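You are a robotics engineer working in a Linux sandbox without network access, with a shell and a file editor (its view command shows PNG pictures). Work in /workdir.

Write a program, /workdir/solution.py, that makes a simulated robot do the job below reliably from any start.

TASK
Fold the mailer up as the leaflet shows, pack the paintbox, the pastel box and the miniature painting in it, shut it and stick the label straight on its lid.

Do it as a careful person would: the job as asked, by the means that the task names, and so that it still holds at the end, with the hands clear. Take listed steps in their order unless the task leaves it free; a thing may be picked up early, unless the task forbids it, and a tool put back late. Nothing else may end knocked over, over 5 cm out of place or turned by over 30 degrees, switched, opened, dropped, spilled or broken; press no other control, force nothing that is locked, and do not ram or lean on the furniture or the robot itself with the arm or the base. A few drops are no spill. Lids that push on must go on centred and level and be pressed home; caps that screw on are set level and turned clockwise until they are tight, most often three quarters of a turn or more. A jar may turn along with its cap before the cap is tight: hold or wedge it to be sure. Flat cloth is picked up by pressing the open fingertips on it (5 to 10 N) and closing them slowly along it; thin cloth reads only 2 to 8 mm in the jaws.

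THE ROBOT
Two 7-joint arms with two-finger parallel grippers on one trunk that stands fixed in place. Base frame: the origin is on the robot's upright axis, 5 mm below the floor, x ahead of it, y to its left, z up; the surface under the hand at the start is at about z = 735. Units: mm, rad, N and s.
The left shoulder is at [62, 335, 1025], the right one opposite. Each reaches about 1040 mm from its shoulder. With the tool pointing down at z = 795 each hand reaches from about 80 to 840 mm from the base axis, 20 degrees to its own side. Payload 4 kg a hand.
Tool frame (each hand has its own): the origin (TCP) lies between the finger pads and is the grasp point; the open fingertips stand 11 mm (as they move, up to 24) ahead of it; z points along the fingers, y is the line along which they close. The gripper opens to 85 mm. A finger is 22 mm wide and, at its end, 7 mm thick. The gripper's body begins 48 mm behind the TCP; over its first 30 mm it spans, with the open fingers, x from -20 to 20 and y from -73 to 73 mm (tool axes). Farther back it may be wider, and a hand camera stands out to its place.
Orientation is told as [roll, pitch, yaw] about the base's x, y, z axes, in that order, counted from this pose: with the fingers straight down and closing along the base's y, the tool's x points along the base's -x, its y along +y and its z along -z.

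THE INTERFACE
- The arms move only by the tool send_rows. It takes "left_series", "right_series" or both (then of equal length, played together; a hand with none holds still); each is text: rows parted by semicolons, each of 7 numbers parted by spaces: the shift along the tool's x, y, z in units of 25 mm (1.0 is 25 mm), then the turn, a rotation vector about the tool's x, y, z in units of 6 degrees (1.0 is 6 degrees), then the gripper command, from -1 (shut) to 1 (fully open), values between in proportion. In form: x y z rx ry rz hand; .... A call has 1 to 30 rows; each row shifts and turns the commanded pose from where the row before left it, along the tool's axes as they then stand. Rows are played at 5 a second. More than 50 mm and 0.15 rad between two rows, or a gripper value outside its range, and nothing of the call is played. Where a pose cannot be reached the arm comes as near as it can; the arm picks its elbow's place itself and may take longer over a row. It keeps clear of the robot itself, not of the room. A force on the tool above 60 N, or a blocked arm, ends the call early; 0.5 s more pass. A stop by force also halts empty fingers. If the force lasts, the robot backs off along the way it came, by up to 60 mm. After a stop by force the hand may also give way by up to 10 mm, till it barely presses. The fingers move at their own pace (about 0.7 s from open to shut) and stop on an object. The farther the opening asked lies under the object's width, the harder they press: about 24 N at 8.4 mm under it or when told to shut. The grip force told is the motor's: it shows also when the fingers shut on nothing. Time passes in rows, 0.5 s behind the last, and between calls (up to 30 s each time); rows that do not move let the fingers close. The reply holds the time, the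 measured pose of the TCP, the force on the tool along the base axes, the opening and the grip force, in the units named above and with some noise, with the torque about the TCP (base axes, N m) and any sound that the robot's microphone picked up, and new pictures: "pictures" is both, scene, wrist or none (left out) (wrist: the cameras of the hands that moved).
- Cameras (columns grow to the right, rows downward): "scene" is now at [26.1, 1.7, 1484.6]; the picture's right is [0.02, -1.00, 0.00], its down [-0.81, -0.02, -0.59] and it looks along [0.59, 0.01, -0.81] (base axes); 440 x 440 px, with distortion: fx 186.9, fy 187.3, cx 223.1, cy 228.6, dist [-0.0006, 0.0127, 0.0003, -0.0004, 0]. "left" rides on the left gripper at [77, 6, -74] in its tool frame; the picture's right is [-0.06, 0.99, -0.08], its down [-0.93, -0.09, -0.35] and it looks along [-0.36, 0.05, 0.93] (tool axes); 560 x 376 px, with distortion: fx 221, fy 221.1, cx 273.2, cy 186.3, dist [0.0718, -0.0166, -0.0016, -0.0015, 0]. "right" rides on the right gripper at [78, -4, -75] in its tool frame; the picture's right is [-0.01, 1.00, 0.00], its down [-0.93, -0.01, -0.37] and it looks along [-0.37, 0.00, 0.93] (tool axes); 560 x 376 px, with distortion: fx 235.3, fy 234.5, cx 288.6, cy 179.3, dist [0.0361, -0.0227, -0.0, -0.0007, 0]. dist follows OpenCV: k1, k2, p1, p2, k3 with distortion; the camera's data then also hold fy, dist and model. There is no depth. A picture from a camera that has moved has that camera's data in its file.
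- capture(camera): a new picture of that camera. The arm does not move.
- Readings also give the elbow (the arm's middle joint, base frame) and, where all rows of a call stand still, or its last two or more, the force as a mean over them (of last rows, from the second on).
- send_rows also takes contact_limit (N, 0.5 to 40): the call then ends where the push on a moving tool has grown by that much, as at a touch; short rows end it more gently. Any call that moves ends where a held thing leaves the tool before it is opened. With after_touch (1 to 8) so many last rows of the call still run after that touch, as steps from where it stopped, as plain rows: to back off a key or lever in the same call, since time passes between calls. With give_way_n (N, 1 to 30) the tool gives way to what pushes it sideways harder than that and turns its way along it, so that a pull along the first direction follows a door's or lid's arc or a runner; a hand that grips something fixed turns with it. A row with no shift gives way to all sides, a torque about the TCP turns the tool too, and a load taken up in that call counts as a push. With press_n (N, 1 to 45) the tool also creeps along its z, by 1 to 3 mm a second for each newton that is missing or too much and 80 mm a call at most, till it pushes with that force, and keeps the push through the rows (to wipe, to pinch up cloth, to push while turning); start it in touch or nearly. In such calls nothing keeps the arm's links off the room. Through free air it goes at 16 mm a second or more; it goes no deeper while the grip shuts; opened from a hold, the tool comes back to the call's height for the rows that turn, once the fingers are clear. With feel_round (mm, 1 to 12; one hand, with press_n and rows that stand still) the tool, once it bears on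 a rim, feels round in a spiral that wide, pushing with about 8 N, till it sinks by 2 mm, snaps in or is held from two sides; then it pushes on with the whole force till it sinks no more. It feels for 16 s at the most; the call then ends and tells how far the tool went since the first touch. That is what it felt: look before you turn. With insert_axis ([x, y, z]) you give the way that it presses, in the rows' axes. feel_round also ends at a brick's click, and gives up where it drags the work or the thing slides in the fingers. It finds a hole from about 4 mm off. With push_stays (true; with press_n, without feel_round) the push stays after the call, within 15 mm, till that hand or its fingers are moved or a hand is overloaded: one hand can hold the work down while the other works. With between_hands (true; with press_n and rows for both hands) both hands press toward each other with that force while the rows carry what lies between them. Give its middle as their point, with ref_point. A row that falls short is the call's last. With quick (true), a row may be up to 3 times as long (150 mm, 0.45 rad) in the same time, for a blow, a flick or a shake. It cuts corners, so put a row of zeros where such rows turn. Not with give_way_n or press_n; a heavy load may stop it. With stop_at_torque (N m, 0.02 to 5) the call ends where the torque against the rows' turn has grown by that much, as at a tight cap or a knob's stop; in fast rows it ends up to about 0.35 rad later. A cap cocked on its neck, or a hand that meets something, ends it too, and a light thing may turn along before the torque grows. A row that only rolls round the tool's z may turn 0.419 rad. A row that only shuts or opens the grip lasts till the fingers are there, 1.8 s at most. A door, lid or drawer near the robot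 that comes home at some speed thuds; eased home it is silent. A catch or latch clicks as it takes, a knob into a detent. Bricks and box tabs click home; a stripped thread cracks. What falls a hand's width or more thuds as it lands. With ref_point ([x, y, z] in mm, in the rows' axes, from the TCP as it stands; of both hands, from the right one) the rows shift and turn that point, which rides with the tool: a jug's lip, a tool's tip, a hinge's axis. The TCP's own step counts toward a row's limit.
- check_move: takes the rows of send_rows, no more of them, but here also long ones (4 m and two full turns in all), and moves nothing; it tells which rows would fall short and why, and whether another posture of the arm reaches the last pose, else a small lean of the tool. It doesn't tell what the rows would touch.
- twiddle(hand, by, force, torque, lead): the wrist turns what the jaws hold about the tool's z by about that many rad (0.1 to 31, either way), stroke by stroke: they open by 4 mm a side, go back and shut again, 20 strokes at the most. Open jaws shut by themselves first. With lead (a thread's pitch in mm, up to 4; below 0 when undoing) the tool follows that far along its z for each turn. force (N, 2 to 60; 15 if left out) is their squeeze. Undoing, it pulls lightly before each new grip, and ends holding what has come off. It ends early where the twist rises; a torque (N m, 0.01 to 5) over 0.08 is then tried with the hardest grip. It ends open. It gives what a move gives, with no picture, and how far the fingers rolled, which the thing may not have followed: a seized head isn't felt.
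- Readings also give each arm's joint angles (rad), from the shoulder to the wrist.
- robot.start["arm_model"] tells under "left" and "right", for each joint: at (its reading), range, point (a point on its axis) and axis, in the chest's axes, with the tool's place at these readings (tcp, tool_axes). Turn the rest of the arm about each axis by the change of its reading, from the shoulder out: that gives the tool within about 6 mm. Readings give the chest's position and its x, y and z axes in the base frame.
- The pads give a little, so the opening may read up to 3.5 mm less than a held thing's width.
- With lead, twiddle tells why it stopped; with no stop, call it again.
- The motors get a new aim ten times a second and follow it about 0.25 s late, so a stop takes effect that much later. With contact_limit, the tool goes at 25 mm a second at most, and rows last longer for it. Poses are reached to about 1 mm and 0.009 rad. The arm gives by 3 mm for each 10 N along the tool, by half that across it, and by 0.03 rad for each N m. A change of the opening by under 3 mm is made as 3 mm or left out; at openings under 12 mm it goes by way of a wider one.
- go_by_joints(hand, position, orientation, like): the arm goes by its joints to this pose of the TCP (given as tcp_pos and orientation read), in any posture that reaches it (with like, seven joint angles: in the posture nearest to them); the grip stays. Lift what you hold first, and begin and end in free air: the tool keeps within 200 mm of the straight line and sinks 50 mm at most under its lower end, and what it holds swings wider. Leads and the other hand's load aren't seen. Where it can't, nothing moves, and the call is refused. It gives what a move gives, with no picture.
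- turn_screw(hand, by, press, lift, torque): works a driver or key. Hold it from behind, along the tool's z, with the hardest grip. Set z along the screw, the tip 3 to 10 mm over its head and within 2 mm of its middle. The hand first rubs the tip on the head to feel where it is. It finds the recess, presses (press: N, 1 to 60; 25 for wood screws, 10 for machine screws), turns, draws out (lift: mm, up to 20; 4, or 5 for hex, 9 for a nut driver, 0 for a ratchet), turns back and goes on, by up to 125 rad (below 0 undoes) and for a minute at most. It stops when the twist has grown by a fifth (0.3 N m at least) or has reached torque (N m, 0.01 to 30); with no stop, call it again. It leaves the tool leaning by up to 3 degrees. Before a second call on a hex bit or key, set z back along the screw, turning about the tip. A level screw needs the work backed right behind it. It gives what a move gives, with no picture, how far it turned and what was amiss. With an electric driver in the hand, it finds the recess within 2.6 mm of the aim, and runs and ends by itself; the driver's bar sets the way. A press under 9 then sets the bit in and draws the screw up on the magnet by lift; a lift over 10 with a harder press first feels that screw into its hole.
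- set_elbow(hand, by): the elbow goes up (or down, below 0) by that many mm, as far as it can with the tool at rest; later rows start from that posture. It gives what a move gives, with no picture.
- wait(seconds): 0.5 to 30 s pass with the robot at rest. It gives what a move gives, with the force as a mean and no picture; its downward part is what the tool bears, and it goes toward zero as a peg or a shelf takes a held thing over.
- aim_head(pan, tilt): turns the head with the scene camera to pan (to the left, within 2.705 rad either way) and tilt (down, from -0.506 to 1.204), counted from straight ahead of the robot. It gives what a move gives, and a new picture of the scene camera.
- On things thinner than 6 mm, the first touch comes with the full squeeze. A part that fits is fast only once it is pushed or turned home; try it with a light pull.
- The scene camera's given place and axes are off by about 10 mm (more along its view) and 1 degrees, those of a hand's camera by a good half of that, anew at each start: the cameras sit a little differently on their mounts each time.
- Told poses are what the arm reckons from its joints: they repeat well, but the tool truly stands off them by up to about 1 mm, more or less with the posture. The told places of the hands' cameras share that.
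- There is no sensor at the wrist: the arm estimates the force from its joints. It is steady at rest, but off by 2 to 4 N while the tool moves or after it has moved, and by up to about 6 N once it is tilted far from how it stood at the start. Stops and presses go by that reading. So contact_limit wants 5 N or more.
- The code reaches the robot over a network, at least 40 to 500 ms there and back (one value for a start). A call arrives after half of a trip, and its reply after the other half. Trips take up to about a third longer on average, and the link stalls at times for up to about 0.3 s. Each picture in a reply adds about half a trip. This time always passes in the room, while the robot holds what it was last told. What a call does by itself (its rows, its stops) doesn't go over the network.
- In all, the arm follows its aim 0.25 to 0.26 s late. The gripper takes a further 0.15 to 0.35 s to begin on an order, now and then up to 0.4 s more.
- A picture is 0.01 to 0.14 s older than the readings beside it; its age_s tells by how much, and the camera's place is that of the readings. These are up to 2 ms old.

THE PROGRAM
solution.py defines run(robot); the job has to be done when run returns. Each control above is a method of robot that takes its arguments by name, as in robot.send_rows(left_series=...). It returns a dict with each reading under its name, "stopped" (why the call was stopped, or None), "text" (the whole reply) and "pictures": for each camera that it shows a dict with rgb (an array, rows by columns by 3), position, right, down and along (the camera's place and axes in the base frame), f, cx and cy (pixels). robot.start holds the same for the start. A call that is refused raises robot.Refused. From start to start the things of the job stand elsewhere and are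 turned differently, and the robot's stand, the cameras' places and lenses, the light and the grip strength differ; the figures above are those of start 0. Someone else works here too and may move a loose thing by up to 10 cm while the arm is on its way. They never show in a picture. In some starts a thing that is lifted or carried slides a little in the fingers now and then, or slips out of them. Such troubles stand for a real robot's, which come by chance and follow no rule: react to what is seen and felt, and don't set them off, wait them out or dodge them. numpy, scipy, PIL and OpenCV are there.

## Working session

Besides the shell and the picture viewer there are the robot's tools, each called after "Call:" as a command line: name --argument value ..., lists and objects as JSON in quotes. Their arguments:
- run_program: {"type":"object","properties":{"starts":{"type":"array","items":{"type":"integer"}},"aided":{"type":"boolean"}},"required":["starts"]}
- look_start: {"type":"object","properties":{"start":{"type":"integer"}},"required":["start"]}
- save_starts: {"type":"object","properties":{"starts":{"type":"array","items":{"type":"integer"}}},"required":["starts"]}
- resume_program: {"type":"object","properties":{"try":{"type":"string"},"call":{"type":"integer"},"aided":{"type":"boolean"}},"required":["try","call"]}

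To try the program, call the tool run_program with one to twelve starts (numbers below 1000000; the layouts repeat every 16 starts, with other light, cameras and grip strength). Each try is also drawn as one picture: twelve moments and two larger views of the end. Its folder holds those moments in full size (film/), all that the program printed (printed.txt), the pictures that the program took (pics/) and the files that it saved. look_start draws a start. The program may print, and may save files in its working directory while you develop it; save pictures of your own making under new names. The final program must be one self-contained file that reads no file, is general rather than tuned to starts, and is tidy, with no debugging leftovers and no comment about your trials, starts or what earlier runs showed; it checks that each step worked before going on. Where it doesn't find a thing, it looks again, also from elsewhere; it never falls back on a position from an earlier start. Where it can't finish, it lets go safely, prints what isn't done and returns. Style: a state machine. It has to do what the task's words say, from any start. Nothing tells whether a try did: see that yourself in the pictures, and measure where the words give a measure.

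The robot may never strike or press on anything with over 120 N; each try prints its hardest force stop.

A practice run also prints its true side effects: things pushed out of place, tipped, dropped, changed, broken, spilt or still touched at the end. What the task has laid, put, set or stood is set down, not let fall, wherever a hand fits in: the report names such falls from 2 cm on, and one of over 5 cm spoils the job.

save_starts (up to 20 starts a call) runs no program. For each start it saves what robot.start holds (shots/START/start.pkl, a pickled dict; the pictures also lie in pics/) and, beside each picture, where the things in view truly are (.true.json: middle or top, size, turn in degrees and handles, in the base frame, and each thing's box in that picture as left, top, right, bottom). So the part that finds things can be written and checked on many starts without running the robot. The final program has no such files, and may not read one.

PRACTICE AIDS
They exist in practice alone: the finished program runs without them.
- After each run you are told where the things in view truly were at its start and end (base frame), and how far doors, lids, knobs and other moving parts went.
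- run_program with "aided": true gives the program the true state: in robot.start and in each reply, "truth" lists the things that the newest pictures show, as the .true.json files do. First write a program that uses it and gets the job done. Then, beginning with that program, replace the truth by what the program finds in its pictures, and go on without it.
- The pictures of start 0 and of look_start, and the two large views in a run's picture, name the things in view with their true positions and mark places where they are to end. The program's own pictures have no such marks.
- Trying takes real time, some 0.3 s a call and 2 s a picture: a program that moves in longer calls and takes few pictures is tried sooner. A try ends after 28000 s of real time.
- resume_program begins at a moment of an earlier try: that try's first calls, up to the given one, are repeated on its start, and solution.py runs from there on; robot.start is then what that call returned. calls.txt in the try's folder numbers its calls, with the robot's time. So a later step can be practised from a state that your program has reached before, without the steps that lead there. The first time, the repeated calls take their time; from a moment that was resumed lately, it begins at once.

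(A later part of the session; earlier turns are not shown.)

```bash
cd /workdir && cat dev/src/j_job.py
```

```text
# ---------------------------------------------------------------- the job

class State(Enum):
    SURVEY = "finding the mailer, the table and the label"
    CALIBRATE = "measuring the cameras against the blank"
    PLAN = "choosing where to work"
    MAKE_ROOM = "moving the goods out of the blank's way"
    ALIGN_BLANK = "sliding the blank into reach"
    RAISE_FRONT = "raising the front wall"
    RAISE_BACK = "raising the back wall"
    CREASE_BACK = "creasing the back wall"
    CREASE_FRONT = "creasing the front wall"
    ALIGN_RIGHT = "sliding the mailer to the right hand"
    RIGHT_EARS = "folding the right ears in"
    RIGHT_SIDE = "rolling and locking the right side"
    ALIGN_LEFT = "sliding the mailer to the left hand"
    LEFT_EARS = "folding the left ears in"
    LEFT_SIDE = "rolling and locking the left side"
    ALIGN_TRAY = "sliding the mailer to where it is shut"
    PACK_PAINTING = "packing the miniature painting"
    PACK_PASTELS = "packing the pastel box"
    PACK_PAINTBOX = "packing the paintbox"
    FIRST_WING = "creasing the lid's first wing"
    SECOND_WING = "creasing the lid's second wing"
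    CREASE_TUCK = "creasing the tuck flap"
    SHUT = "shutting the lid"
    PEEL = "peeling the label off"
    LAY = "laying the label on the lid"
    SMOOTH = "pressing the label down"
    FINISH = "taking the hands away"


ATTEMPTS = 6
USUAL_TABLE_HEIGHT = 730


def require(condition, complaint):
    if not condition:
        raise Trouble(complaint)


class Job:
    """The state machine. Each state checks its own result, and is taken up again after a trouble."""

    def __init__(self, robot):
        self.rig = Rig(robot)
        self.hands = self.rig.hands
        self.mounts = {camera: np.zeros(7) for camera in ("scene", *NAMES.values())}
        self.mailer = self.table = self.label = self.places = self.label_grip = None
        self.items, self.holds, self.carried = {}, {}, {}
        self.locked_creases, self.stack_height = set(), CARD

    def run(self):
        states, failures = list(State), 0
        while states and failures < ATTEMPTS:
            try:
                if failures and self.places:
                    self.inspect(self.free_side())
                self.step(states[0])
                states, failures = states[1:], 0
            except Trouble as trouble:
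                print(f"Trouble while {states[0].value}: {trouble}")
                failures += 1
                self.let_go(finally_=failures == ATTEMPTS)
        print("Not done: " + "; ".join(state.value for state in states) if states else "The mailer is packed, shut and labelled.")

    def step(self, state):
        action, *arguments = {
            State.SURVEY: [self.survey],
            State.CALIBRATE: [self.calibrate],
            State.PLAN: [self.plan],
            State.MAKE_ROOM: [self.make_room],
            State.ALIGN_BLANK: [self.align, WALLS, self.drag_blank],
            State.RAISE_FRONT: [self.raise_front],
            State.RAISE_BACK: [self.raise_back],
            State.CREASE_BACK: [self.crease_back],
            State.CREASE_FRONT: [self.crease_front],
            State.ALIGN_RIGHT: [self.align, RIGHT_SIDE, self.drag_by_flaps],
            State.RIGHT_EARS: [self.fold_ears, RIGHT],
            State.RIGHT_SIDE: [self.roll_side, RIGHT],
            State.ALIGN_LEFT: [self.align, LEFT_SIDE, self.tow],
            State.LEFT_EARS: [self.fold_ears, LEFT],
            State.LEFT_SIDE: [self.roll_side, LEFT],
            State.ALIGN_TRAY: [self.align, CLOSING, self.tow],
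            State.PACK_PAINTING: [self.pack, PAINTING],
            State.PACK_PASTELS: [self.pack, PASTELS],
            State.PACK_PAINTBOX: [self.pack, PAINTBOX],
            State.FIRST_WING: [self.crease_wing, -1],
            State.SECOND_WING: [self.crease_wing, 1],
            State.CREASE_TUCK: [self.crease_tuck],
            State.SHUT: [self.shut],
            State.PEEL: [self.peel],
            State.LAY: [self.lay],
            State.SMOOTH: [self.smooth],
            State.FINISH: [self.finish],
        }[state]
        action(*arguments)

    def let_go(self, finally_):
        for side in SIDES:
            try:
                self.withdraw(side)
            except Trouble as trouble:
                print(f"Trouble while letting go: {trouble}")

    # ---- getting about

    def fixtures(self):
        return self.table.fixtures() + self.label.feeder()

    def blocks(self):
        return [self.table.top(), *self.fixtures(), *self.mailer.blocks(), *(item.block() for item in self.items.values())]

    def nearer_side(self, point):
        return min(SIDES, key=lambda side: length(point - self.hands[side].arm.shoulder))

    def free_side(self):
        """The side of the hand that can best be spared to look at the mailer."""
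        nearer = self.nearer_side(self.mailer.frame.o)
        return min(SIDES, key=lambda side: (len(self.hands[side].load), self.holds.get(side) == "gripping", side != nearer))

    def reach(self, side, path):
        """Bring a hand to the start of a path; the other one makes way, unless it is at work."""
        self.withdraw(side)
        if -side not in self.holds and Surroundings([], *self.hands[-side].balls()).gaps(*swept_balls(path)).min() < 90:
            self.stand_aside(-side)
        self.hands[side].reach(path, self.blocks())

    def approach(self, side, path):
        """Bring a hand to the start of a path in the mailer's frame."""
        self.reach(side, self.mailer.frame.path(path))

    def follow(self, side, path, **pace):
        self.holds.setdefault(side, "working")
        self.hands[side].move(self.mailer.frame.path(path), **pace)

    def withdraw(self, side):
        """Take a hand off whatever it works on, back along its fingers."""
        hand, hold = self.hands[side], self.holds.pop(side, None)
        if hold:
            hand.relax()
            if hold == "gripping":
                hand.grip(hand.pose.g + 18)
            hand.move([hand.aim.backed(70)], stride=20)

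    def stand_aside(self, side):
        self.withdraw(side)
        self.hands[side].stand_aside(self.blocks())

    def pin(self, side, pose, force):
        """Hold the mailer down with a fingertip."""
        hand, down = self.hands[side], self.mailer.frame.pose(pose)
        if self.holds.get(side) != "pinning" or length(hand.pose.p - down.p) > 12:
            self.approach(side, [pose.raised(60), pose])
            self.follow(side, [pose.raised(6)])
            self.follow(side, [pose], stride=4)
            hand.move([down.moved(hand.lead(-force * Z))], stride=4, settle=2)
            self.holds[side] = "pinning"
        require(hand.push()[2] < -0.6 * force, "the fingertip does not bear on the mailer")

    def hold(self, side, pose, force, onward=()):
        """Hold the mailer by a locked side wall."""
        hand, path = self.hands[side], self.mailer.frame.path([pose, *onward])
        is_there = self.holds.get(side) == "gripping" and length(hand.pose.p - path[0].p) < 12
        if not is_there or hand.arm.ease(hand.joints[None], path[1:], Surroundings(hand.body))[0] < 0.2:
            self.approach(side, [pose.opened(36).backed(80), pose, *onward])
            self.holds[side] = "gripping"
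            self.follow(side, [pose.opened(36).backed(3)], stride=12, settle=1)
            hand.grip(0)
        require(4 < hand.pose.g < 16, "the fingers are not round the side wall")
        hand.press(force)

    # ---- looking

    def view(self, camera):
        picture = self.rig.picture(camera)
        centres, radii = zip(*(hand.balls() for hand in self.hands.values()))
        return View(picture, self.mounts[camera], np.vstack(centres), np.concatenate(radii))

    def look(self, side, eye, target, heading=None):
        """Take a picture of a target with a hand's camera, from an eye point or as near to it as suits the arm."""
        def pose_for(angle):
            R = tool_axes(target - eye, turn(Z, angle) @ X) @ turn(Y, 16)
            return Pose(eye - R @ vec(78, 0, -75), R, hand.aim.g)

        self.withdraw(side)
        hand = self.hands[side]
        to_shoulder = (hand.arm.shoulder - eye) * (1, 1, 0)
        eye = eye + unit(to_shoulder) * (length(to_shoulder) - np.clip(length(to_shoulder), 380, 520)) * 0.7
        heading = Frame(hand.aim.p, hand.aim.R).yaw if heading is None else side * heading
        self.reach(side, hand.easiest([[pose_for(heading - side * away)] for away in (0, 25, -25, 60, 110)], self.blocks()))
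        self.rig.wait(0.5)
        return self.view(hand.name)

    def mailer_views(self, side):
        upright = level_frame(*self.mailer.frame.o, np.clip(wrapped(self.mailer.frame.yaw + 90), -45, 45) - 90)
        target = self.mailer.frame.point((0, 45, 40))
        return [self.look(side, upright.point(eye), target) for eye in ((side * 230, -10, 300), (side * 150, -110, 360))]

    def inspect(self, side):
        """Look at the mailer with a hand, and find where it lies and how its loose creases stand."""
        for _ in range(3):
            views = self.mailer_views(side)
            found = track_mailer(views, self.mailer, [name for name in self.mailer.angles if name not in self.locked_creases])
            if agreement(views, found) > 0.5:
                self.mailer = found
                return
            for away in SIDES:
                self.stand_aside(away)
            self.mailer = find_mailer(self.view("scene"), self.mailer, range(-45, 46, 3))
        raise Trouble("the mailer does not look as it should")

    def expect(self, folds):
        self.mailer = self.mailer.bent(folds)

    def search_item(self, name, view, middle, half_size, grain):
        plan = Plan(view, middle + Z * ITEM_HEIGHT, half_size, grain)
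        hidden = mailer_cover(plan, view.eye, self.mailer)
        hidden |= plan.cover(cast(block.corners(), view.eye, plan.corner[2]) for block in self.table.leaflet[1:]
                             if block.corners()[:, 2].max() < view.eye[2])
        return find_item(name, plan, plan.seen & (self.table.inside(plan.points) > 0) & ~grown(hidden, 1))

    def spot_items(self, names):
        """Find goods roughly with the head camera, or failing that with a hand's camera over the table."""
        for side in SIDES:
            self.stand_aside(side)
        scene = self.view("scene")
        for name in names:
            item = self.search_item(name, scene, self.table.frame.o, (460, 720), 4)
            for x, y in product((-180, 20), (400, 130, -130, -400)):
                spot = self.table.frame.point((x, y, 0))
                item = item or self.search_item(name, self.look_down(spot, 330), spot, (250, 250), 3)
            require(item, f"the {name} is nowhere to be seen")
            self.items[name] = item

    def look_down(self, spot, height):
        side = self.nearer_side(spot)
        self.stand_aside(-side)
        return self.look(side, spot + Z * height, spot)

    def measure_item(self, name):
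        for _ in range(3):
            view = self.look_down(self.items[name].frame.o, 240)
            item = self.search_item(name, view, self.items[name].frame.o, (180, 180), 2.5)
            if item:
                item = item.shifted(*fit_edges([view], lambda values: item.shifted(*values), vec(8, 8, 5, 4, 3), (14, 7, 4)))
                is_in_the_middle = length(item.frame.o - self.items[name].frame.o) < 60
                self.items[name] = item
                if is_in_the_middle:
                    return item
            else:
                self.spot_items([name])
        raise Trouble(f"the {name} could not be made out")

    # ---- getting ready

    def survey(self):
        room = [Block(level_frame(0, 0, 0, 0), (near, -1000, 0), (1500, 1000, top)) for near, top in ((150, 830), (680, 1020))]
        for hand in self.hands.values():
            hand.stand_aside(room)
        self.rig.call("aim_head", pan=0, tilt=0.92)
        self.rig.wait(0.5)
        scene = self.view("scene")
        blank = find_mailer(scene, Mailer(level_frame(540, 0, USUAL_TABLE_HEIGHT, 0), {}), range(0, 360, 3))
        self.mailer = fit_level([scene], blank, (15, 15, 4), (3, 2.5))
        require(agreement([scene], self.mailer) > 0.4, "no flat blank is to be seen")
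        self.table = find_table(scene, self.mailer)
        self.label = find_label(scene, self.mailer, self.table)

    def calibrate(self):
        """Feel the table's height, and find from pictures of the blank how each camera really sits."""
        scene, views = self.view("scene"), {}
        target = self.mailer.frame.point((0, 70, 0))
        near = self.nearer_side(self.mailer.frame.o)
        for side in (-near, near):
            self.stand_aside(-side)
            views[NAMES[side]] = [self.look(side, target + vec(0, -side * aside, 330), target, heading)
                                  for aside, heading in ((70, -30), (-70, 60), (70, 150))]
        hand, above = self.hands[near], tip_at(self.mailer.frame.o + Z * 35, tool_axes(-Z, near * Y), 0)
        hand.reach([above.raised(60), above.raised(-60)], self.blocks())
        self.holds[near] = "working"
        hand.move([above], settle=1)
        blank = self.mailer.shifted(0, 0, 0, hand.feel(-Z, 60).lowest - CARD - self.mailer.frame.o[2])
        self.withdraw(near)

        def shape(values):
            for (camera, pictures), error in zip(views.items(), values[3:].reshape(2, 7)):
                self.mounts[camera] = error
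                for view in pictures:
                    view.mount(error)
            return blank.shifted(*values[:3])

        def scene_shape(error):
            scene.mount(error)
            return self.mailer

        pictures = sum(views.values(), [])
        self.mailer = shape(fit_edges(pictures, shape, vec(30, 30, 5, *[5, 5, 10, 0.7, 0.7, 0.7, 0.3] * 2), (22, 12, 7, 4, 2.5, 2.5)))
        require(agreement(pictures, self.mailer) > 0.7, "the hand cameras do not agree on the blank")
        self.mounts["scene"] = fit_edges([scene], scene_shape, vec(3, 3, 6, 0.3, 0.3, 0.3, 0.4), (8, 5, 3, 2))
        scene.mount(self.mounts["scene"])
        self.table = find_table(scene, self.mailer)
        self.label = fit_level([scene], find_label(scene, self.mailer, self.table), (8, 8, 4), (3, 2))

    def plan(self):
        self.spot_items(USUAL_HALF)
        places = []
        for stage in STAGES:
            near = (places[-1] if places else self.mailer).frame.o
            places.append(choose_place(stage, near, self.hands, self.table, self.fixtures()))
        self.places = places

    def floor_in_use(self):
        return needed_floor(self.mailer.frame, self.places, self.table, self.fixtures())

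    def make_room(self):
        floor = self.floor_in_use()
        for side in list(self.carried):
            self.put_aside(side, floor)
        for name in USUAL_HALF:
            if clearance(floor, 0, [self.items[name].block()]).min() < 35:
                self.put_aside(self.pick(name, tool_axes(-Z, X)), floor)
< truncated lines 323-413 >
...e(self, side, floor):
        hand, (name, item, grip) = self.hands[side], self.carried[side]
        others = self.fixtures() + [other.block() for other in self.items.values()]
        parked = free_spot(item, floor, self.table, others, hand.arm.shoulder)
        pose = grip.moved(parked.frame.o - item.frame.o)
        hand.reach([pose.raised(90), pose], self.blocks())
        self.items[name] = parked
        self.set_down(side, pose, 22)
        self.withdraw(side)

    def pack(self, name):
        """Lay an item on the stack in the middle of the mailer."""
        def way_in(side):
            return self.mailer.frame.path(packing(side, name == PAINTBOX, self.stack_height))

        if not self.carried:
            side = self.nearer_side(self.items[name].frame.o)
            self.stand_aside(-side)
            self.inspect(side)
            self.pick(name, turn(Y, 0 if name == PAINTBOX else 12) @ tool_axes(-Z, X), way_in)
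        side, = self.carried
        hand, path = self.hands[side], way_in(side)
        hand.reach(path, self.blocks())
        hand.move(path[1:-1], stride=20)
        self.stack_height += ITEM_HEIGHT + self.set_down(side, path[-1], 8)
        hand.move([pose.opened(hand.aim.g) for pose in path[-2::-1]], stride=25)
        del self.holds[side]

    # ---- folding

    def lift_edge(self, side, walk, onward):
        """Feel for the card's face and edge, and work the fingertips under it; the posture also suits the onward path."""
        hand, frame = self.hands[side], self.mailer.frame
        self.approach(side, [walk.hover, *walk.path, *onward])
        self.follow(side, [walk.on_card.raised(6)], settle=1)
        error = Z * (frame.local(hand.feel(-Z, 14).p) - walk.on_card.p)
        before_edge = walk.at_edge.moved(error - 7 * walk.inward)
        self.follow(side, [walk.on_card.raised(12), before_edge.raised(12), before_edge.raised(0.8)], stride=20, settle=1)
        touch = hand.feel(frame.R @ walk.inward, 16)
        error = error + walk.inward * ((frame.local(touch.p) - walk.at_edge.p) @ walk.inward)
        for pose in walk.path:
            self.follow(side, [pose.moved(error)], stride=4, swing=0.06)

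    def raise_front(self):
        side = self.places[WALLS].side
        hand = self.hands[-side]
        self.pin(-side, rocking_pin(-side, 6), 34)
        self.inspect(side)
        if self.mailer.angle(FRONT) < 18:
            raising = sweep(front_raising, 28, 66, 10)
            self.lift_edge(side, front_walk(side), raising)
            self.expect({FRONT: 28})
            self.follow(-side, [rocking_pin(-side, rock).moved(self.mailer.frame.local(hand.aim.p) - rocking_pin(-side, 6).p)
                                for rock in (0, -9)], swing=0.07)
            self.follow(side, raising, stride=6, settle=1)
            clear = front_raising(30).moved(0, -25, -5)
            self.follow(side, [front_raising(45), front_raising(30), clear, clear.raised(45)], stride=12)
            del self.holds[side]
            self.inspect(side)
        require(self.mailer.angle(FRONT) > 18, "the front wall still lies flat")

    def raise_back(self):
        side = self.places[WALLS].side
        self.pin(-side, middle_pin(-side), 36)
        self.inspect(side)
        raising = sweep(partial(back_raising, side), 10, 100, 4)
        self.lift_edge(side, tuck_walk(side), raising)
        self.expect({BACK: 39, LID: 1})
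        self.follow(side, raising, stride=20, settle=1)
        self.follow(side, sweep(partial(back_raising, side), 94, 40, 9), stride=40)
        self.inspect(side)
        require(self.mailer.angle(BACK) > 25, "the back wall still lies flat")

    def crease_back(self):
        """Fold the back wall so far over that it springs back to upright."""
        side = self.places[WALLS].side
        self.pin(-side, flap_pin(-side), 45)
        self.inspect(side)
        raising = sweep(partial(back_raising, side), self.mailer.angle(BACK) - 10, 130, 8)
        pressing = [back_creasing(side, angle) for angle in (130, 138, 149)]
        self.approach(side, [raising[0].backed(70), *raising, *pressing])
        self.expect({BACK: 86, (EAR, RIGHT, BACK): -12, (EAR, LEFT, BACK): -12})
        self.follow(side, raising, stride=30, settle=1)
        self.follow(side, pressing[:2], stride=15)
        self.hands[side].bear(self.mailer.frame.pose(pressing[-1]), 30)
        self.follow(side, [back_creasing(side, 135), back_creasing(side, 128), *sweep(partial(back_raising, side), 128, 70, 10)], stride=30)
        self.inspect(side)
        require(self.mailer.angle(BACK) > 80, "the back wall springs back too far")

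    def crease_front(self):
        side = self.places[WALLS].side
        self.pin(-side, flap_pin(-side), 45)
        folding = sweep(partial(front_creasing, side), max(30, self.mailer.angle(FRONT) - 12), 136)
        self.approach(side, [folding[0].moved(0, -15, 60), *folding])
        self.expect({FRONT: 86, (EAR, RIGHT, FRONT): -9, (EAR, LEFT, FRONT): -9})
        self.follow(side, [folding[0].moved(0, -15, 0)])
        self.follow(side, folding, stride=12, settle=1)
        self.hands[side].bear(self.mailer.frame.pose(front_creasing(side, 149)), 30)
        self.follow(side, sweep(partial(front_creasing, side), 140, 70, 12), stride=20)
        self.inspect(side)
        require(self.mailer.angle(FRONT) > 80, "the front wall springs back too far")

    def steady_for(self, side):
        """Hold the mailer with the other hand for work on a side, and look at it."""
        if side == RIGHT:
            self.pin(LEFT, base_pin(LEFT), 35)
        else:
            self.hold(RIGHT, deep_hold(RIGHT), 28)
        self.inspect(side)

    def overfold(self, side, crease, pose_at, utmost):
        """Push a small flap far round with the fingertips and keep it there, so that it springs back to about square."""
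        folding = overfolding(pose_at, self.mailer.angle(crease), utmost)
        self.approach(side, folding)
        self.expect({crease: 90})
        self.follow(side, folding, stride=10, settle=1)
        self.rig.wait(10)
        self.follow(side, [*sweep(pose_at, utmost, 72, 15), pose_at(72).moved(side * 65, 0, 20)], stride=20)
        del self.holds[side]
        self.inspect(side)

    def fold_ears(self, side):
        self.steady_for(side)
        for wall in (BACK, FRONT):
            if self.mailer.angle((EAR, side, wall)) < 72:
                self.overfold(side, (EAR, side, wall), partial(ear_folding, side, wall, self.mailer.angle(wall)), 156)
            require(self.mailer.angle((EAR, side, wall)) >= 72, "an ear still stands out")

    def roll_side(self, side):
        """Raise a side flap, roll it over the ears and press its tabs into their slots."""
        self.steady_for(side)
        hand, clicks = self.hands[side], self.rig.clicks
        raised, rolled = self.mailer.angle((OUTER, side)), self.mailer.angle((TOP, side)) + self.mailer.angle((INNER, side))
        raising = sweep(partial(flap_raising, side), max(8, raised - 8), 90) if rolled < 45 else []
        rolling = sweep(partial(flap_rolling, side), 0 if raising else 80, 166)
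        work = [*raising, *rolling, deep_hold(side)]
        if raised < 12:
            self.lift_edge(side, flap_walk(side), work)
        else:
            self.approach(side, [work[0].moved(side * 80, 0, 0), *work])
        self.expect({(OUTER, side): 50, (TOP, side): 40, (INNER, side): 60})
        self.follow(side, raising or rolling[:1], stride=14, settle=1)
        self.follow(side, rolling, stride=8, settle=2)
        straddling = partial(wall_straddling, side, 20)
        self.follow(side, [straddling(39, 36)], stride=3, settle=2)
        self.follow(side, [straddling(19, 36)], stride=5, settle=1)
        self.holds[side] = "gripping"
        self.follow(side, [straddling(*step).opened(0) for step in ((19, 36), (19, 36), (20, 20))], stride=5, settle=2)
        for _ in range(2):
            self.follow(side, [straddling(21, hand.pose.g).opened(0)], stride=3, settle=3)
        require(4 < hand.pose.g < 26, "the side wall is not doubled between the fingers")
        home = self.mailer.frame.pose(deep_hold(side)).opened(0)
        for force in (20, 35, 45, 55, 30):
            if force < 50 or self.rig.clicks < clicks + 2:
                hand.move([home.moved(hand.lead(-force * Z))], stride=2, settle=2)
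        require(self.rig.clicks >= clicks + 2, "the tabs did not click home")
        self.expect({**locked(side), FRONT: 88, BACK: 88})
        self.locked_creases.update(locked(side))

    # ---- shutting

    def crease_wing(self, which):
        side = which * self.places[CLOSING].side
        self.hold(-side, light_hold(-side), 8)
        self.inspect(side)
        self.overfold(side, (WING, side), partial(wing_folding, side, self.mailer.angles), 162)
        require(self.mailer.angle((WING, side)) > 86, "the wing still stands out")

    def crease_tuck(self):
        side = self.places[CLOSING].side
        self.hold(-side, light_hold(-side), 8)
        self.inspect(side)
        hand, pose_at = self.hands[side], partial(tuck_gripping, side, self.mailer.angles)
        folding = sweep(pose_at, self.mailer.angle(TUCK), 90)
        self.approach(side, [folding[0].opened(50).backed(110), *folding])
        self.expect({TUCK: 52})
        self.holds[side] = "gripping"
        self.follow(side, [folding[0].opened(50)], settle=1)
        hand.grip(0)
        self.follow(side, folding, settle=1)
        self.rig.wait(8)
        self.follow(side, sweep(pose_at, 90, 60))
        hand.grip(30)
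        self.follow(side, [pose_at(60).opened(30).backed(90)])
        del self.holds[side]
        self.inspect(side)
        require(self.mailer.angle(TUCK) > 40, "the tuck flap still stands up")

    def shut(self):
        """Bring the lid down with its tuck flap held in, until the flap is behind the front wall, and press it home."""
        def clasping(lid, tuck=110, gap=0):
            return lid_clasping(side, {**TRAY, BACK: 91, LID: lid, TUCK: tuck}, gap)

        def pushing(lid, tilt=5, opening=80):
            return lid_pushing(side, {**TRAY, BACK: 91, LID: lid}, tilt, opening)

        def lid_angle():
            return self.mailer.angle(BACK) + self.mailer.angle(LID) - 91

        side = self.places[CLOSING].side
        hand = self.hands[side]
        self.stand_aside(-side)
        self.inspect(side)
        tucking = sweep(lambda tuck: clasping(lid_angle(), tuck, ramp(tuck, (52, 30), (100, 15))), self.mailer.angle(TUCK), 110)
        lowering = sweep(clasping, lid_angle(), 63, 4)
        pressing = [pushing(63, 25, 62), pushing(63, 15), *sweep(pushing, 65, 89, 5)]
        self.approach(side, [tucking[0].moved(side * 30, 0, 60), *tucking, *lowering, *pressing])
        self.expect({BACK: 90, LID: 90, TUCK: 90})
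        self.follow(side, [tucking[0].raised(25)], settle=1)
        self.follow(side, tucking, stride=6, settle=1)
        self.follow(side, lowering[:1], stride=3, settle=2)
        self.follow(side, lowering, settle=1)
        self.follow(side, pressing, stride=5, settle=1)
        hand.move([hand.aim.moved(hand.lead(-15 * Z))], stride=2, settle=2)
        self.rig.wait(10)
        hand.move([hand.aim.raised(40)], stride=5)
        self.inspect(side)
        require(lid_angle() > 85, "the lid is not down")

    # ---- labelling

    def measure_label(self):
        for _ in range(3):
            side = self.nearer_side(self.label.frame.o)
            self.stand_aside(-side)
            views = [self.look(side, self.label.frame.point((x, -60, 220)), self.label.frame.o) for x in (-80, 80)]
            found = fit_level(views, self.label, (8, 8, 4, 2), (14, 7, 4, 2.5))
            if agreement(views, found) > 0.5:
                self.label = found
                return
            self.stand_aside(side)
            self.label = find_label(self.view("scene"), self.mailer, self.table)
        raise Trouble("the label is not on its feeder")

    def label_paths(self, side, skew):
        """The way to the label's corner, the peeling, the carrying and the lowering over the lid."""
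        pinch, laying = label_pinching(side, skew), self.mailer.frame.pose(label_laying(side, skew))
        peeling = sweep(lambda angle: pinch.swung(-16 * Y, turn(X, -angle)), 0, 30)
        peeling = self.label.frame.path([*peeling, peeling[-1].raised(60)])
        carrying = [pose.raised(self.table.frame.o[2] + 190 - pose.p[2]) for pose in (peeling[-1], laying)]
        return self.label.frame.path([pinch.opened(20).backed(50), pinch.opened(20)]), peeling, carrying, [laying]

    def peel(self):
        def merit(grip):
            path = sum(self.label_paths(*grip), [])
            return min(self.hands[grip[0]].merit(path, self.table.fixtures()), clearance(*swept_balls(path[:2]), self.mailer.blocks()).min() / 30,
                       clearance(*swept_balls([path[-1].backed(40)]), self.label.feeder()[:1]).min() / 30)

        self.measure_label()
        self.label_grip = side, _ = max(product(SIDES, (60, 75, 45)), key=merit)
        hand, paths = self.hands[side], self.label_paths(*self.label_grip)
        self.stand_aside(-side)
        hand.reach(sum(paths, []), self.blocks())
        self.holds[side] = "gripping"
        hand.move(paths[0], stride=10, settle=1)
        hand.grip(0)
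        hand.move(paths[1], stride=2, swing=0.05)
        del self.holds[side]
        hand.load = np.array([(0, 0, 60, 60)])

    def lay(self):
        """Lower the label until its far edge lies on the lid, tack that down with the other hand, and let go."""
        side = self.label_grip[0]
        hand, (*_, carrying, lowering) = self.hands[side], self.label_paths(*self.label_grip)
        hand.move(carrying, stride=25, swing=0.1)
        hand.move([lowering[0].raised(35)], stride=15)
        hand.move(lowering, stride=4, settle=2)
        hand.load, self.holds[side] = NO_LOAD, "working"
        tack = label_dabbing(-side, -side * 30, 33)
        self.approach(-side, [tack.moved(-side * 40, 0, 75), tack])
        self.dab(-side, tack)
        hand.grip(12)
        hand.move([hand.aim.moved(self.mailer.frame.R @ vec(side * 12, -27, 6))], stride=3)
        hand.move([hand.aim.backed(25).raised(25)])
        del self.holds[side]
        self.stand_aside(side)

    def dab(self, side, pose):
        hand = self.hands[side]
        self.follow(side, [pose.raised(20)])
        self.follow(side, [pose], stride=6)
        hand.move([hand.aim.moved(hand.lead(-9 * Z))], stride=3, settle=2)

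    def smooth(self):
        side = -self.label_grip[0]
        for x, y in ((0, 32), (-33, 32), (33, 0), (0, 0), (-33, 0), (33, -32), (0, -32), (-33, -32)):
            self.hands[side].move([self.hands[side].aim.raised(24)])
            self.dab(side, label_dabbing(side, side * x, y))
        self.inspect(side)

    def finish(self):
        for side in SIDES:
            self.stand_aside(side)


def run(robot):
    Job(robot).run()
```

```bash
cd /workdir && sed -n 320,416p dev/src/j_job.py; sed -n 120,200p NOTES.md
```

```text
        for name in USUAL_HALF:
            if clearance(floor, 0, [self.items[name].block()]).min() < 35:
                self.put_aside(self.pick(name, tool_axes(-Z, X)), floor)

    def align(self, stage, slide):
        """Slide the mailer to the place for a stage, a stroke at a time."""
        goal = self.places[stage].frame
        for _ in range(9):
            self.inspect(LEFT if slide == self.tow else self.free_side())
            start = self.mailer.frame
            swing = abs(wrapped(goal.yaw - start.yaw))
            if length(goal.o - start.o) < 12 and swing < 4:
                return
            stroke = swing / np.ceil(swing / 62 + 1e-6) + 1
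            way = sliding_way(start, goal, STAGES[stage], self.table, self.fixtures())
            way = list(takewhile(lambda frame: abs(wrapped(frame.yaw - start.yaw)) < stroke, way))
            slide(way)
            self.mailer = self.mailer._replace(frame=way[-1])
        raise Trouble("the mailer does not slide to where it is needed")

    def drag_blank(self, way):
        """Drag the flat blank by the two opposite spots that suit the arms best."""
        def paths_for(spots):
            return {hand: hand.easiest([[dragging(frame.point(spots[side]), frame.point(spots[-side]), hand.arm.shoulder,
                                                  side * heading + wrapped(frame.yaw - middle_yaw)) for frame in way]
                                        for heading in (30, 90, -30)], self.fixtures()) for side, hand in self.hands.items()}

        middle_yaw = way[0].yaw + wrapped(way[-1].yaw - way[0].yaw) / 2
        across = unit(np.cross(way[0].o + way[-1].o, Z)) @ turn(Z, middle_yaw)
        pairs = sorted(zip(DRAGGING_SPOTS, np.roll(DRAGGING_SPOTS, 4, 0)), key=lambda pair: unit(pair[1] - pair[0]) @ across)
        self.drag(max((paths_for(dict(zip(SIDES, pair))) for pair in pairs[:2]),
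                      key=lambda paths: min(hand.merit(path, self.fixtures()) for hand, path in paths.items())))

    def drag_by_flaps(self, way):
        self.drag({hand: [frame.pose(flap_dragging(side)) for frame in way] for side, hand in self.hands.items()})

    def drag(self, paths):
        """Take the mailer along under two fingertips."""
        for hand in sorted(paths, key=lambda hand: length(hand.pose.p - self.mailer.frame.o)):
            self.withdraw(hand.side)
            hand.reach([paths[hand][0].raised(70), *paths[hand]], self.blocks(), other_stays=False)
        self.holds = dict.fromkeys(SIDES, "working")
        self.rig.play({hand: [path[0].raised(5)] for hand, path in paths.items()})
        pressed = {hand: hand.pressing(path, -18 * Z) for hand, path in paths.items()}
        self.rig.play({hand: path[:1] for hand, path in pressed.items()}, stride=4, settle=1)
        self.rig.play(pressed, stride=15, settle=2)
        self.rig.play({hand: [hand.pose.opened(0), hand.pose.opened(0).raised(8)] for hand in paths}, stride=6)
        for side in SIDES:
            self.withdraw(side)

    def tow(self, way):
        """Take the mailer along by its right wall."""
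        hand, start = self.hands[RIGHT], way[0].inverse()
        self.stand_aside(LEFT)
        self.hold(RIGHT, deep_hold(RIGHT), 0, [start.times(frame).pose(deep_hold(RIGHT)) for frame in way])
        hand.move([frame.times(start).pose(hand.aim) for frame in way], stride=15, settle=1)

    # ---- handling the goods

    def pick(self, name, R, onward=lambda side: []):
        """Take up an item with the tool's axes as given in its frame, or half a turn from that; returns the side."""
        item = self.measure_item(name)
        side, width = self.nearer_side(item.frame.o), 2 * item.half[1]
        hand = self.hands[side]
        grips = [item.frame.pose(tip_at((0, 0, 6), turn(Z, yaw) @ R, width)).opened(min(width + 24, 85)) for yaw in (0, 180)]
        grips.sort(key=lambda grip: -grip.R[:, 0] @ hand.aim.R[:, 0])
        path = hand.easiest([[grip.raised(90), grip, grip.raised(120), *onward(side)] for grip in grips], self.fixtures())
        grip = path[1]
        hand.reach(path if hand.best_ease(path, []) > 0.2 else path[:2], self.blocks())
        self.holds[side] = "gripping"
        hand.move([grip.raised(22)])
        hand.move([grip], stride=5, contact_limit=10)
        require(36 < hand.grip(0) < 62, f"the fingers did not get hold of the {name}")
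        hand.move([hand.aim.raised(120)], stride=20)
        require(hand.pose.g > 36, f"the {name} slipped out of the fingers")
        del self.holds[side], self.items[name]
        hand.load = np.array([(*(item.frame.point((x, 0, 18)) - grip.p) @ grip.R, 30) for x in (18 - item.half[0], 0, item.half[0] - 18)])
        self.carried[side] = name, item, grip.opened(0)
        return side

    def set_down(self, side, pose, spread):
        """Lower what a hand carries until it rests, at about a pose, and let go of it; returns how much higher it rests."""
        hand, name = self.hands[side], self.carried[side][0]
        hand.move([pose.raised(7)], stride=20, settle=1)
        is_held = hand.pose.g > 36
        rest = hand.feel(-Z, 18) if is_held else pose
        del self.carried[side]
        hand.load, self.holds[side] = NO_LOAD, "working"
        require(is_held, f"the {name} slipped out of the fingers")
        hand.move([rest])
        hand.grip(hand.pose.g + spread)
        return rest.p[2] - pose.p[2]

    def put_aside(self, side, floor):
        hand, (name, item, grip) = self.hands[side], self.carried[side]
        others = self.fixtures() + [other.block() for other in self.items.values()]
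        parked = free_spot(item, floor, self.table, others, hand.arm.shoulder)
```

```bash
cd /workdir && cat dev/src/d_mailer.py dev/src/e_vision.py
```

```text
# ---------------------------------------------------------------- the mailer's shape

CARD = 3.0
BASE, FRONT, BACK, LID, TUCK = "base", "front wall", "back wall", "lid", "tuck flap"
EAR, WING, OUTER, TOP, INNER = "ear", "wing", "outer wall", "wall top", "inner wall"


class Panel(NamedTuple):
    """A stiff part of the flat blank: what it hangs on, a point of that crease, the way it runs out, its outline."""
    parent: object
    crease: tuple
    outward: tuple
    outline: np.ndarray


def cut_panels():
    def mirrored(half):
        return np.array(half + [(-x, y) for x, y in half[::-1]], float)

    def flipped(outline, side, end=1):
        return (np.array(outline, float) * (side, end))[::side * end]

    panels = {BASE: Panel(None, (0, 0), (0, 1), mirrored([(98, -57.5), (98, 57.5)])),
              FRONT: Panel(BASE, (0, -57.5), (0, -1), mirrored([(95, -127.1), (95, -57.5)])),
              BACK: Panel(BASE, (0, 57.5), (0, 1), mirrored([(95, 57.5), (95, 127.7)])),
              LID: Panel(BACK, (0, 127.7), (0, 1), mirrored([(87, 127.7), (87, 239)])),
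              TUCK: Panel(LID, (0, 239), (0, 1), mirrored([(82.4, 239), (82.4, 282), (80.7, 289.5), (76.3, 296.3),
                                                           (69.4, 301.2), (60.6, 303)]))}
    for side in SIDES:
        for wall, end in ((FRONT, -1), (BACK, 1)):
            ear = flipped([(95, 60.5), (144, 60.5), (148.5, 65), (148.5, 109.7), (123, 123.7), (95, 125.2)], side, end)
            panels[EAR, side, wall] = Panel(wall, (side * 95, 0), (side, 0), ear)
        wing = flipped([(87, 130), (97, 131.5), (106, 135), (117, 141.7), (130.7, 154.5), (139.1, 164.5), (148, 177.8),
                        (148, 211.6), (87, 233.2)], side)
        panels[WING, side] = Panel(LID, (side * 87, 0), (side, 0), wing)
        parent = BASE
        for part, (x0, y0, x1, y1) in ((OUTER, (98, 59, 168, 59)), (TOP, (168, 55, 175, 55)), (INNER, (175, 55, 243, 52))):
            strip = flipped([(x0, -y0), (x1, -y1), (x1, y1), (x0, y0)], side)
            panels[part, side] = Panel(parent, (side * x0, 0), (side, 0), strip)
            parent = part, side
    return panels


PANELS = cut_panels()


def folded(angles):
    """For each panel, the frame that takes its middle plane from the flat blank to where these folds put it."""
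    frames = {}
    for name, panel in PANELS.items():
        R, crease = turn(vec(panel.outward[1], -panel.outward[0], 0), angles.get(name, 0)), vec(*panel.crease, 0)
        parent = frames.get(panel.parent, Frame(Z * CARD / 2, np.eye(3)))
        frames[name] = parent.times(Frame(crease - R @ crease, R))
    return frames


def hangs_on(name, crease):
    return name is not None and (name == crease or hangs_on(PANELS[name].parent, crease))


def outline_sides(outline):
    """Start, end and outward normal of each side of an anticlockwise outline."""
    ends = np.roll(outline, -1, 0)
    return list(zip(outline, ends, unit(ends - outline)[:, ::-1] * (1, -1)))


def outline_marks(outline, spacing=5):
    """Points along an outline, each with its outward normal."""
    return [(a + (b - a) * u, normal) for a, b, normal in outline_sides(outline)
            for u in np.linspace(0, 1, 2 * int(length(b - a) / spacing) + 1)[1::2]]


class Rim:
    """Marks along the outlines of all panels, for comparing the mailer's shape with pictures."""

    def __init__(self):
        self.bounds = np.zeros((len(PANELS), 3, max(len(panel.outline) for panel in PANELS.values())))
        self.bounds[:, 2] = -1000
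        marks = []
        for index, panel in enumerate(PANELS.values()):
            for k, (start, _, normal) in enumerate(outline_sides(panel.outline)):
                self.bounds[index, :, k] = *normal, -normal @ start
            marks += [(index, *point, 0, *normal, 0) for point, normal in outline_marks(panel.outline)]
        for side, way, y in product(SIDES, (1, -1), (-37, -33, -28, -24, 24, 28, 33, 37)):
            marks.append((0, side * 91.8 - way * 2.1, y, 0, way, 0, 0))
        marks = np.array(marks)
        on_tab = (abs(marks[:, 1]) > 242.5) & (abs(abs(marks[:, 2]) - 30) < 14)
        on_notch = (abs(marks[:, 1]) < 13) & (marks[:, 2] < -127)
        marks = marks[~on_tab & ~on_notch]
        self.panels, self.points, self.normals = marks[:, 0].astype(int), marks[:, 1:4], marks[:, 4:]
        beside = np.broadcast_to(self.points + 0.3 * self.normals, (len(PANELS), *self.points.shape))
        self.is_cut = (self.outside(beside) > 0).all(0)

    def outside(self, points):
        """How far points, given for each panel in its own frame, lie outside its outline."""
        return (points[..., :2] @ self.bounds[:, :2] + self.bounds[:, 2:]).max(-1)


RIM = Rim()


def card_points(angles):
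    """Points spread over the rims and middles of all panels."""
    return np.vstack([frame.point(np.array([point for point, _ in outline_marks(panel.outline, 30)]
                                           + [*panel.outline, panel.outline.mean(0)]) @ np.eye(3)[:2])
                      for frame, panel in zip(folded(angles).values(), PANELS.values())])


class Mailer(NamedTuple):
    """Where the mailer lies and how far each crease is folded."""
    frame: Frame
    angles: dict
    is_white = True

    def angle(self, crease):
        return self.angles.get(crease, 0)

    def bent(self, changes):
        return self._replace(angles={**self.angles, **changes})

    def shifted(self, x, y, yaw, z=0):
        return self._replace(frame=self.frame.times(level_frame(x, y, z, yaw)))

    def panel_frames(self):
        return [self.frame.times(frame) for frame in folded(self.angles).values()]

    def blocks(self):
        return [Block(frame, (*panel.outline.min(0), -CARD / 2), (*panel.outline.max(0), CARD / 2))
                for frame, panel in zip(self.panel_frames(), PANELS.values())]

    def marks(self, eye):
        """Where the white faces that an eye sees come to their end, with the outline's normals and tangents."""
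        origins, axes = (np.array(part)[RIM.panels] for part in zip(*self.panel_frames()))
        normals = np.einsum("nij,nj->ni", axes, RIM.normals)
        points, tangents = origins + np.einsum("nij,nj->ni", axes, RIM.points), np.cross(axes[:, :, 2], normals)
        facing = np.sign(((eye - points) * axes[:, :, 2]).sum(1, keepdims=True))
        bulges = np.where(RIM.is_cut[:, None], axes[:, :, 2] * CARD / 2, unit(np.cross(tangents, eye - points)))
        return points + facing * bulges, normals, tangents

    def depths(self, eye, points, border):
        """How far the rays from an eye through points go until they meet card."""
        origins, axes = (np.array(part) for part in zip(*self.panel_frames()))
        eyes, rays = (eye - origins)[:, None] @ axes, unit(points - eye) @ axes
        depth = -eyes[..., 2] / np.where(abs(rays[..., 2]) < 1e-6, 1e-6, rays[..., 2])
        hits = (RIM.outside(eyes + rays * depth[..., None]) < border) & (depth > 0)
        return np.where(hits, depth, np.inf).min(0)

    def telling(self, eye):
        """Which marks an eye sees as an edge: in sight, and with a dark cut or no more card beyond them."""
        points, normals, tangents = self.marks(eye)
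        rays, faces = unit(points - eye), np.cross(normals, tangents)
        cover = length(points - eye) - self.depths(eye, points, 3)
        in_sight = (cover < np.where(RIM.is_cut, 0.5, 4)) & (abs((rays * faces).sum(1)) > 0.06)
        lean = (rays * normals).sum(1)
        beyond = points + np.where(RIM.is_cut, 4, 1.5)[:, None] * unit(normals - rays * lean[:, None])
        return in_sight & (np.isinf(self.depths(eye, beyond, 1)) | RIM.is_cut & (lean < -0.5))


# ---------------------------------------------------------------- cameras and edges

class View:
    """A picture, with the lens and place of its camera and the arms that stand in its way."""

    def __init__(self, picture, mount, arm_centres, arm_radii):
        self.rgb = np.asarray(picture["rgb"], np.float32)
        self.smooth = cv2.GaussianBlur(self.rgb, (0, 0), 0.6)
        axes = np.column_stack([picture[name] for name in ("right", "down", "along")])
        self.told = Frame(vec(*picture["position"]), Rotation.from_matrix(axes).as_matrix())
        self.told_focal = vec(picture["f"], picture.get("fy", picture["f"]))
        self.middle = vec(picture["cx"], picture["cy"])
        self.distortion = picture.get("dist", np.zeros(5))
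        self.arms = arm_centres, arm_radii
        self.play = np.zeros(3)
        self.mount(mount)

    def mount(self, error):
        """Allow for how the camera differs from its data: a shift and a turn in its own axes, and per cent of focal length."""
        self.frame = self.told.times(Frame(error[:3], Rotation.from_rotvec(error[3:6], degrees=True).as_matrix()))
        self.focal = self.told_focal * (1 + error[6] / 100)
        self.eye = self.frame.o

    def project(self, points):
        local = self.frame.local(points) @ (np.eye(3) + np.cross(np.eye(3), np.radians(self.play)))
        x, y = np.moveaxis(np.clip(local[..., :2] / np.maximum(local[..., 2:], 1), -1.6, 1.6), -1, 0)
        k1, k2, p1, p2, k3 = self.distortion
        r = x * x + y * y
        gain = 1 + r * (k1 + r * (k2 + r * k3))
        pixels = np.stack([x * gain + 2 * p1 * x * y + p2 * (r + 2 * x * x), y * gain + p1 * (r + 2 * y * y) + 2 * p2 * x * y], -1)
        return np.where(r[..., None] < 2.5, pixels * self.focal + self.middle, -1000)

    def shows(self, points):
        pixels = self.project(points)
        seen = ((pixels > 3) & (pixels < vec(*self.rgb.shape[1::-1]) - 4)).all(-1)
        rays, ranges = unit(points - self.eye), length(points - self.eye)
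        for centre, radius in zip(self.arms[0] - self.eye, self.arms[1] + 3):
            if length(centre) > radius + 12:
                along = rays @ centre
                seen &= (along < 0) | (along > ranges) | (centre @ centre - along ** 2 > radius ** 2)
        return seen

    def colours(self, pixels):
        """The colours at a two-dimensional array of pixels."""
        if not pixels.size:
            return np.zeros((*pixels.shape[:-1], 3))
        return cv2.remap(self.smooth, pixels.astype(np.float32), None, cv2.INTER_LINEAR, borderMode=cv2.BORDER_REPLICATE)

    def across(self, points, normals, tangents):
        """The pixels of edge points, and the directions in the picture that lead out over the edge."""
        pixels = self.project(points)
        ways = unit((self.project(points + tangents) - pixels)[:, ::-1] * (1, -1) + 1e-9)
        return pixels, ways * np.sign(((self.project(points + normals) - pixels) * ways).sum(1, keepdims=True))

    def nearest_edges(self, pixels, ways, reach, of_white):
        """How far along each way white ends, or else the ground's colour begins, and whether that is clear."""
        offsets = np.arange(-reach - 1, reach + 1.1, 0.5)
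        lines = pixels[:, None] + ways[:, None] * offsets[:, None]
        profile = sum(self.colours(lines + ways[:, None, ::-1] * (aside, -aside)) for aside in (-1, 0, 1)) / 3
        if of_white or not len(profile):
            profile = whiteness(profile)
        else:
            profile = 60 * np.tanh(length(profile - np.median(profile[:, -1], 0)) / 60) ** 2
        steps, least = profile[:, :-3] - profile[:, 3:], np.maximum(10, 0.22 * profile.max(1))
        offsets = offsets[:-3] + 0.75
        best = 1 + (steps * np.exp(-0.7 * (offsets / reach) ** 2))[:, 1:-1].argmax(1)
        before, peak, after = (steps[np.arange(len(steps)), best + k] for k in (-1, 0, 1))
        is_edge = (peak >= np.maximum(before, after)) & (peak > least)
        return offsets[best] + 0.25 * (after - before) / np.maximum(2 * peak - before - after, 1e-6), is_edge


def whiteness(rgb):
    """High on card and paper, and about nothing on the table, the fingers and the card's cut edges."""
    return rgb[..., 2] - 0.4 * rgb[..., 0]


class Plan:
    """A picture laid out on a level plane, with rows along y and columns along x of the base frame."""

    def __init__(self, view, middle, half_size, grain):
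        self.grain, self.corner = grain, middle - vec(*half_size, 0)
        self.points = self.point(np.stack(np.meshgrid(*(np.arange(2 * half / grain) for half in half_size)), -1))
        self.rgb = cv2.remap(view.rgb, view.project(self.points).astype(np.float32), None, cv2.INTER_LINEAR)
        self.seen = view.shows(self.points)

    def point(self, cells):
        return self.corner + np.asarray(cells, float) @ np.eye(3)[:2] * self.grain

    def cells(self, points):
        return ((points - self.corner)[..., :2] / self.grain).round().astype(np.int32)

    def cover(self, outlines):
        mask = np.zeros(self.seen.shape, np.uint8)
        for outline in outlines:
            cv2.fillConvexPoly(mask, cv2.convexHull(self.cells(outline)), 1)
        return mask > 0


def cast(points, eye, height):
    """Where points seem to lie on a level plane."""
    return eye + (points - eye) * (height - eye[2]) / (points[..., 2:] - eye[2])


class Edges:
    """The edges that a picture shows near the marks of a shape."""

    def __init__(self, view, shape, reach):
        marks = shape.marks(view.eye)
        self.view = view
        self.sought = np.flatnonzero(shape.telling(view.eye) & view.shows(marks[0]))
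        pixels, ways = view.across(*(part[self.sought] for part in marks))
        offsets, is_edge = view.nearest_edges(pixels, ways, reach, shape.is_white)
        self.found, self.ways = self.sought[is_edge], ways[is_edge]
        self.pixels = (pixels + ways * offsets[:, None])[is_edge]

    def misses(self, shape):
        return ((self.view.project(shape.marks(self.view.eye)[0][self.found]) - self.pixels) * self.ways).sum(1)


def fit_edges(views, shape_of, leeway, reaches=(7, 4, 2.5, 2.5)):
    """The parameters, expected within their leeway of zero, for which a shape best meets the edges in the views.
    Each view may also turn a little, by the play in the arm's joints."""
    def arranged(values):
        for view, play in zip(views, values[len(leeway):].reshape(-1, 3)):
            view.play = play.copy()
        return shape_of(values[:len(leeway)])

    def residuals(values, edges, tolerance):
        shape = arranged(values)
        misses = np.concatenate([seen.misses(shape) for seen in edges])
        return np.append(np.sign(misses) * np.sqrt(np.log1p((misses / tolerance) ** 2)), values / scale)

    scale = np.append(leeway, [0.08] * 3 * len(views))
    values = np.zeros(len(scale))
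    for reach in reaches:
        shape = arranged(values)
        edges = [Edges(view, shape, reach) for view in views]
        values = least_squares(residuals, values, x_scale=scale, max_nfev=12, xtol=1e-3, ftol=1e-4, args=(edges, reach / 4)).x
    arranged(values)
    return values[:len(leeway)]


def tally(views, shape, tolerance, chosen=None):
    """How many of a shape's marks the views should show as edges, and how many of them they show in place."""
    sought = met = 0
    for edges in (Edges(view, shape, tolerance + 1.2) for view in views):
        sought += len(edges.sought) if chosen is None else chosen[edges.sought].sum()
        met += ((abs(edges.misses(shape)) < tolerance) & (chosen is None or chosen[edges.found])).sum()
    return sought, met


def agreement(views, shape, chosen=None):
    """The share of a shape's edges that the views show in place; low too where they show hardly any."""
    sought, met = tally(views, shape, 1.3, chosen)
    return met / (sought + 3)


def evidence(views, tolerance, shape):
    sought, met = tally(views, shape, tolerance)
    return met - 0.4 * sought
```

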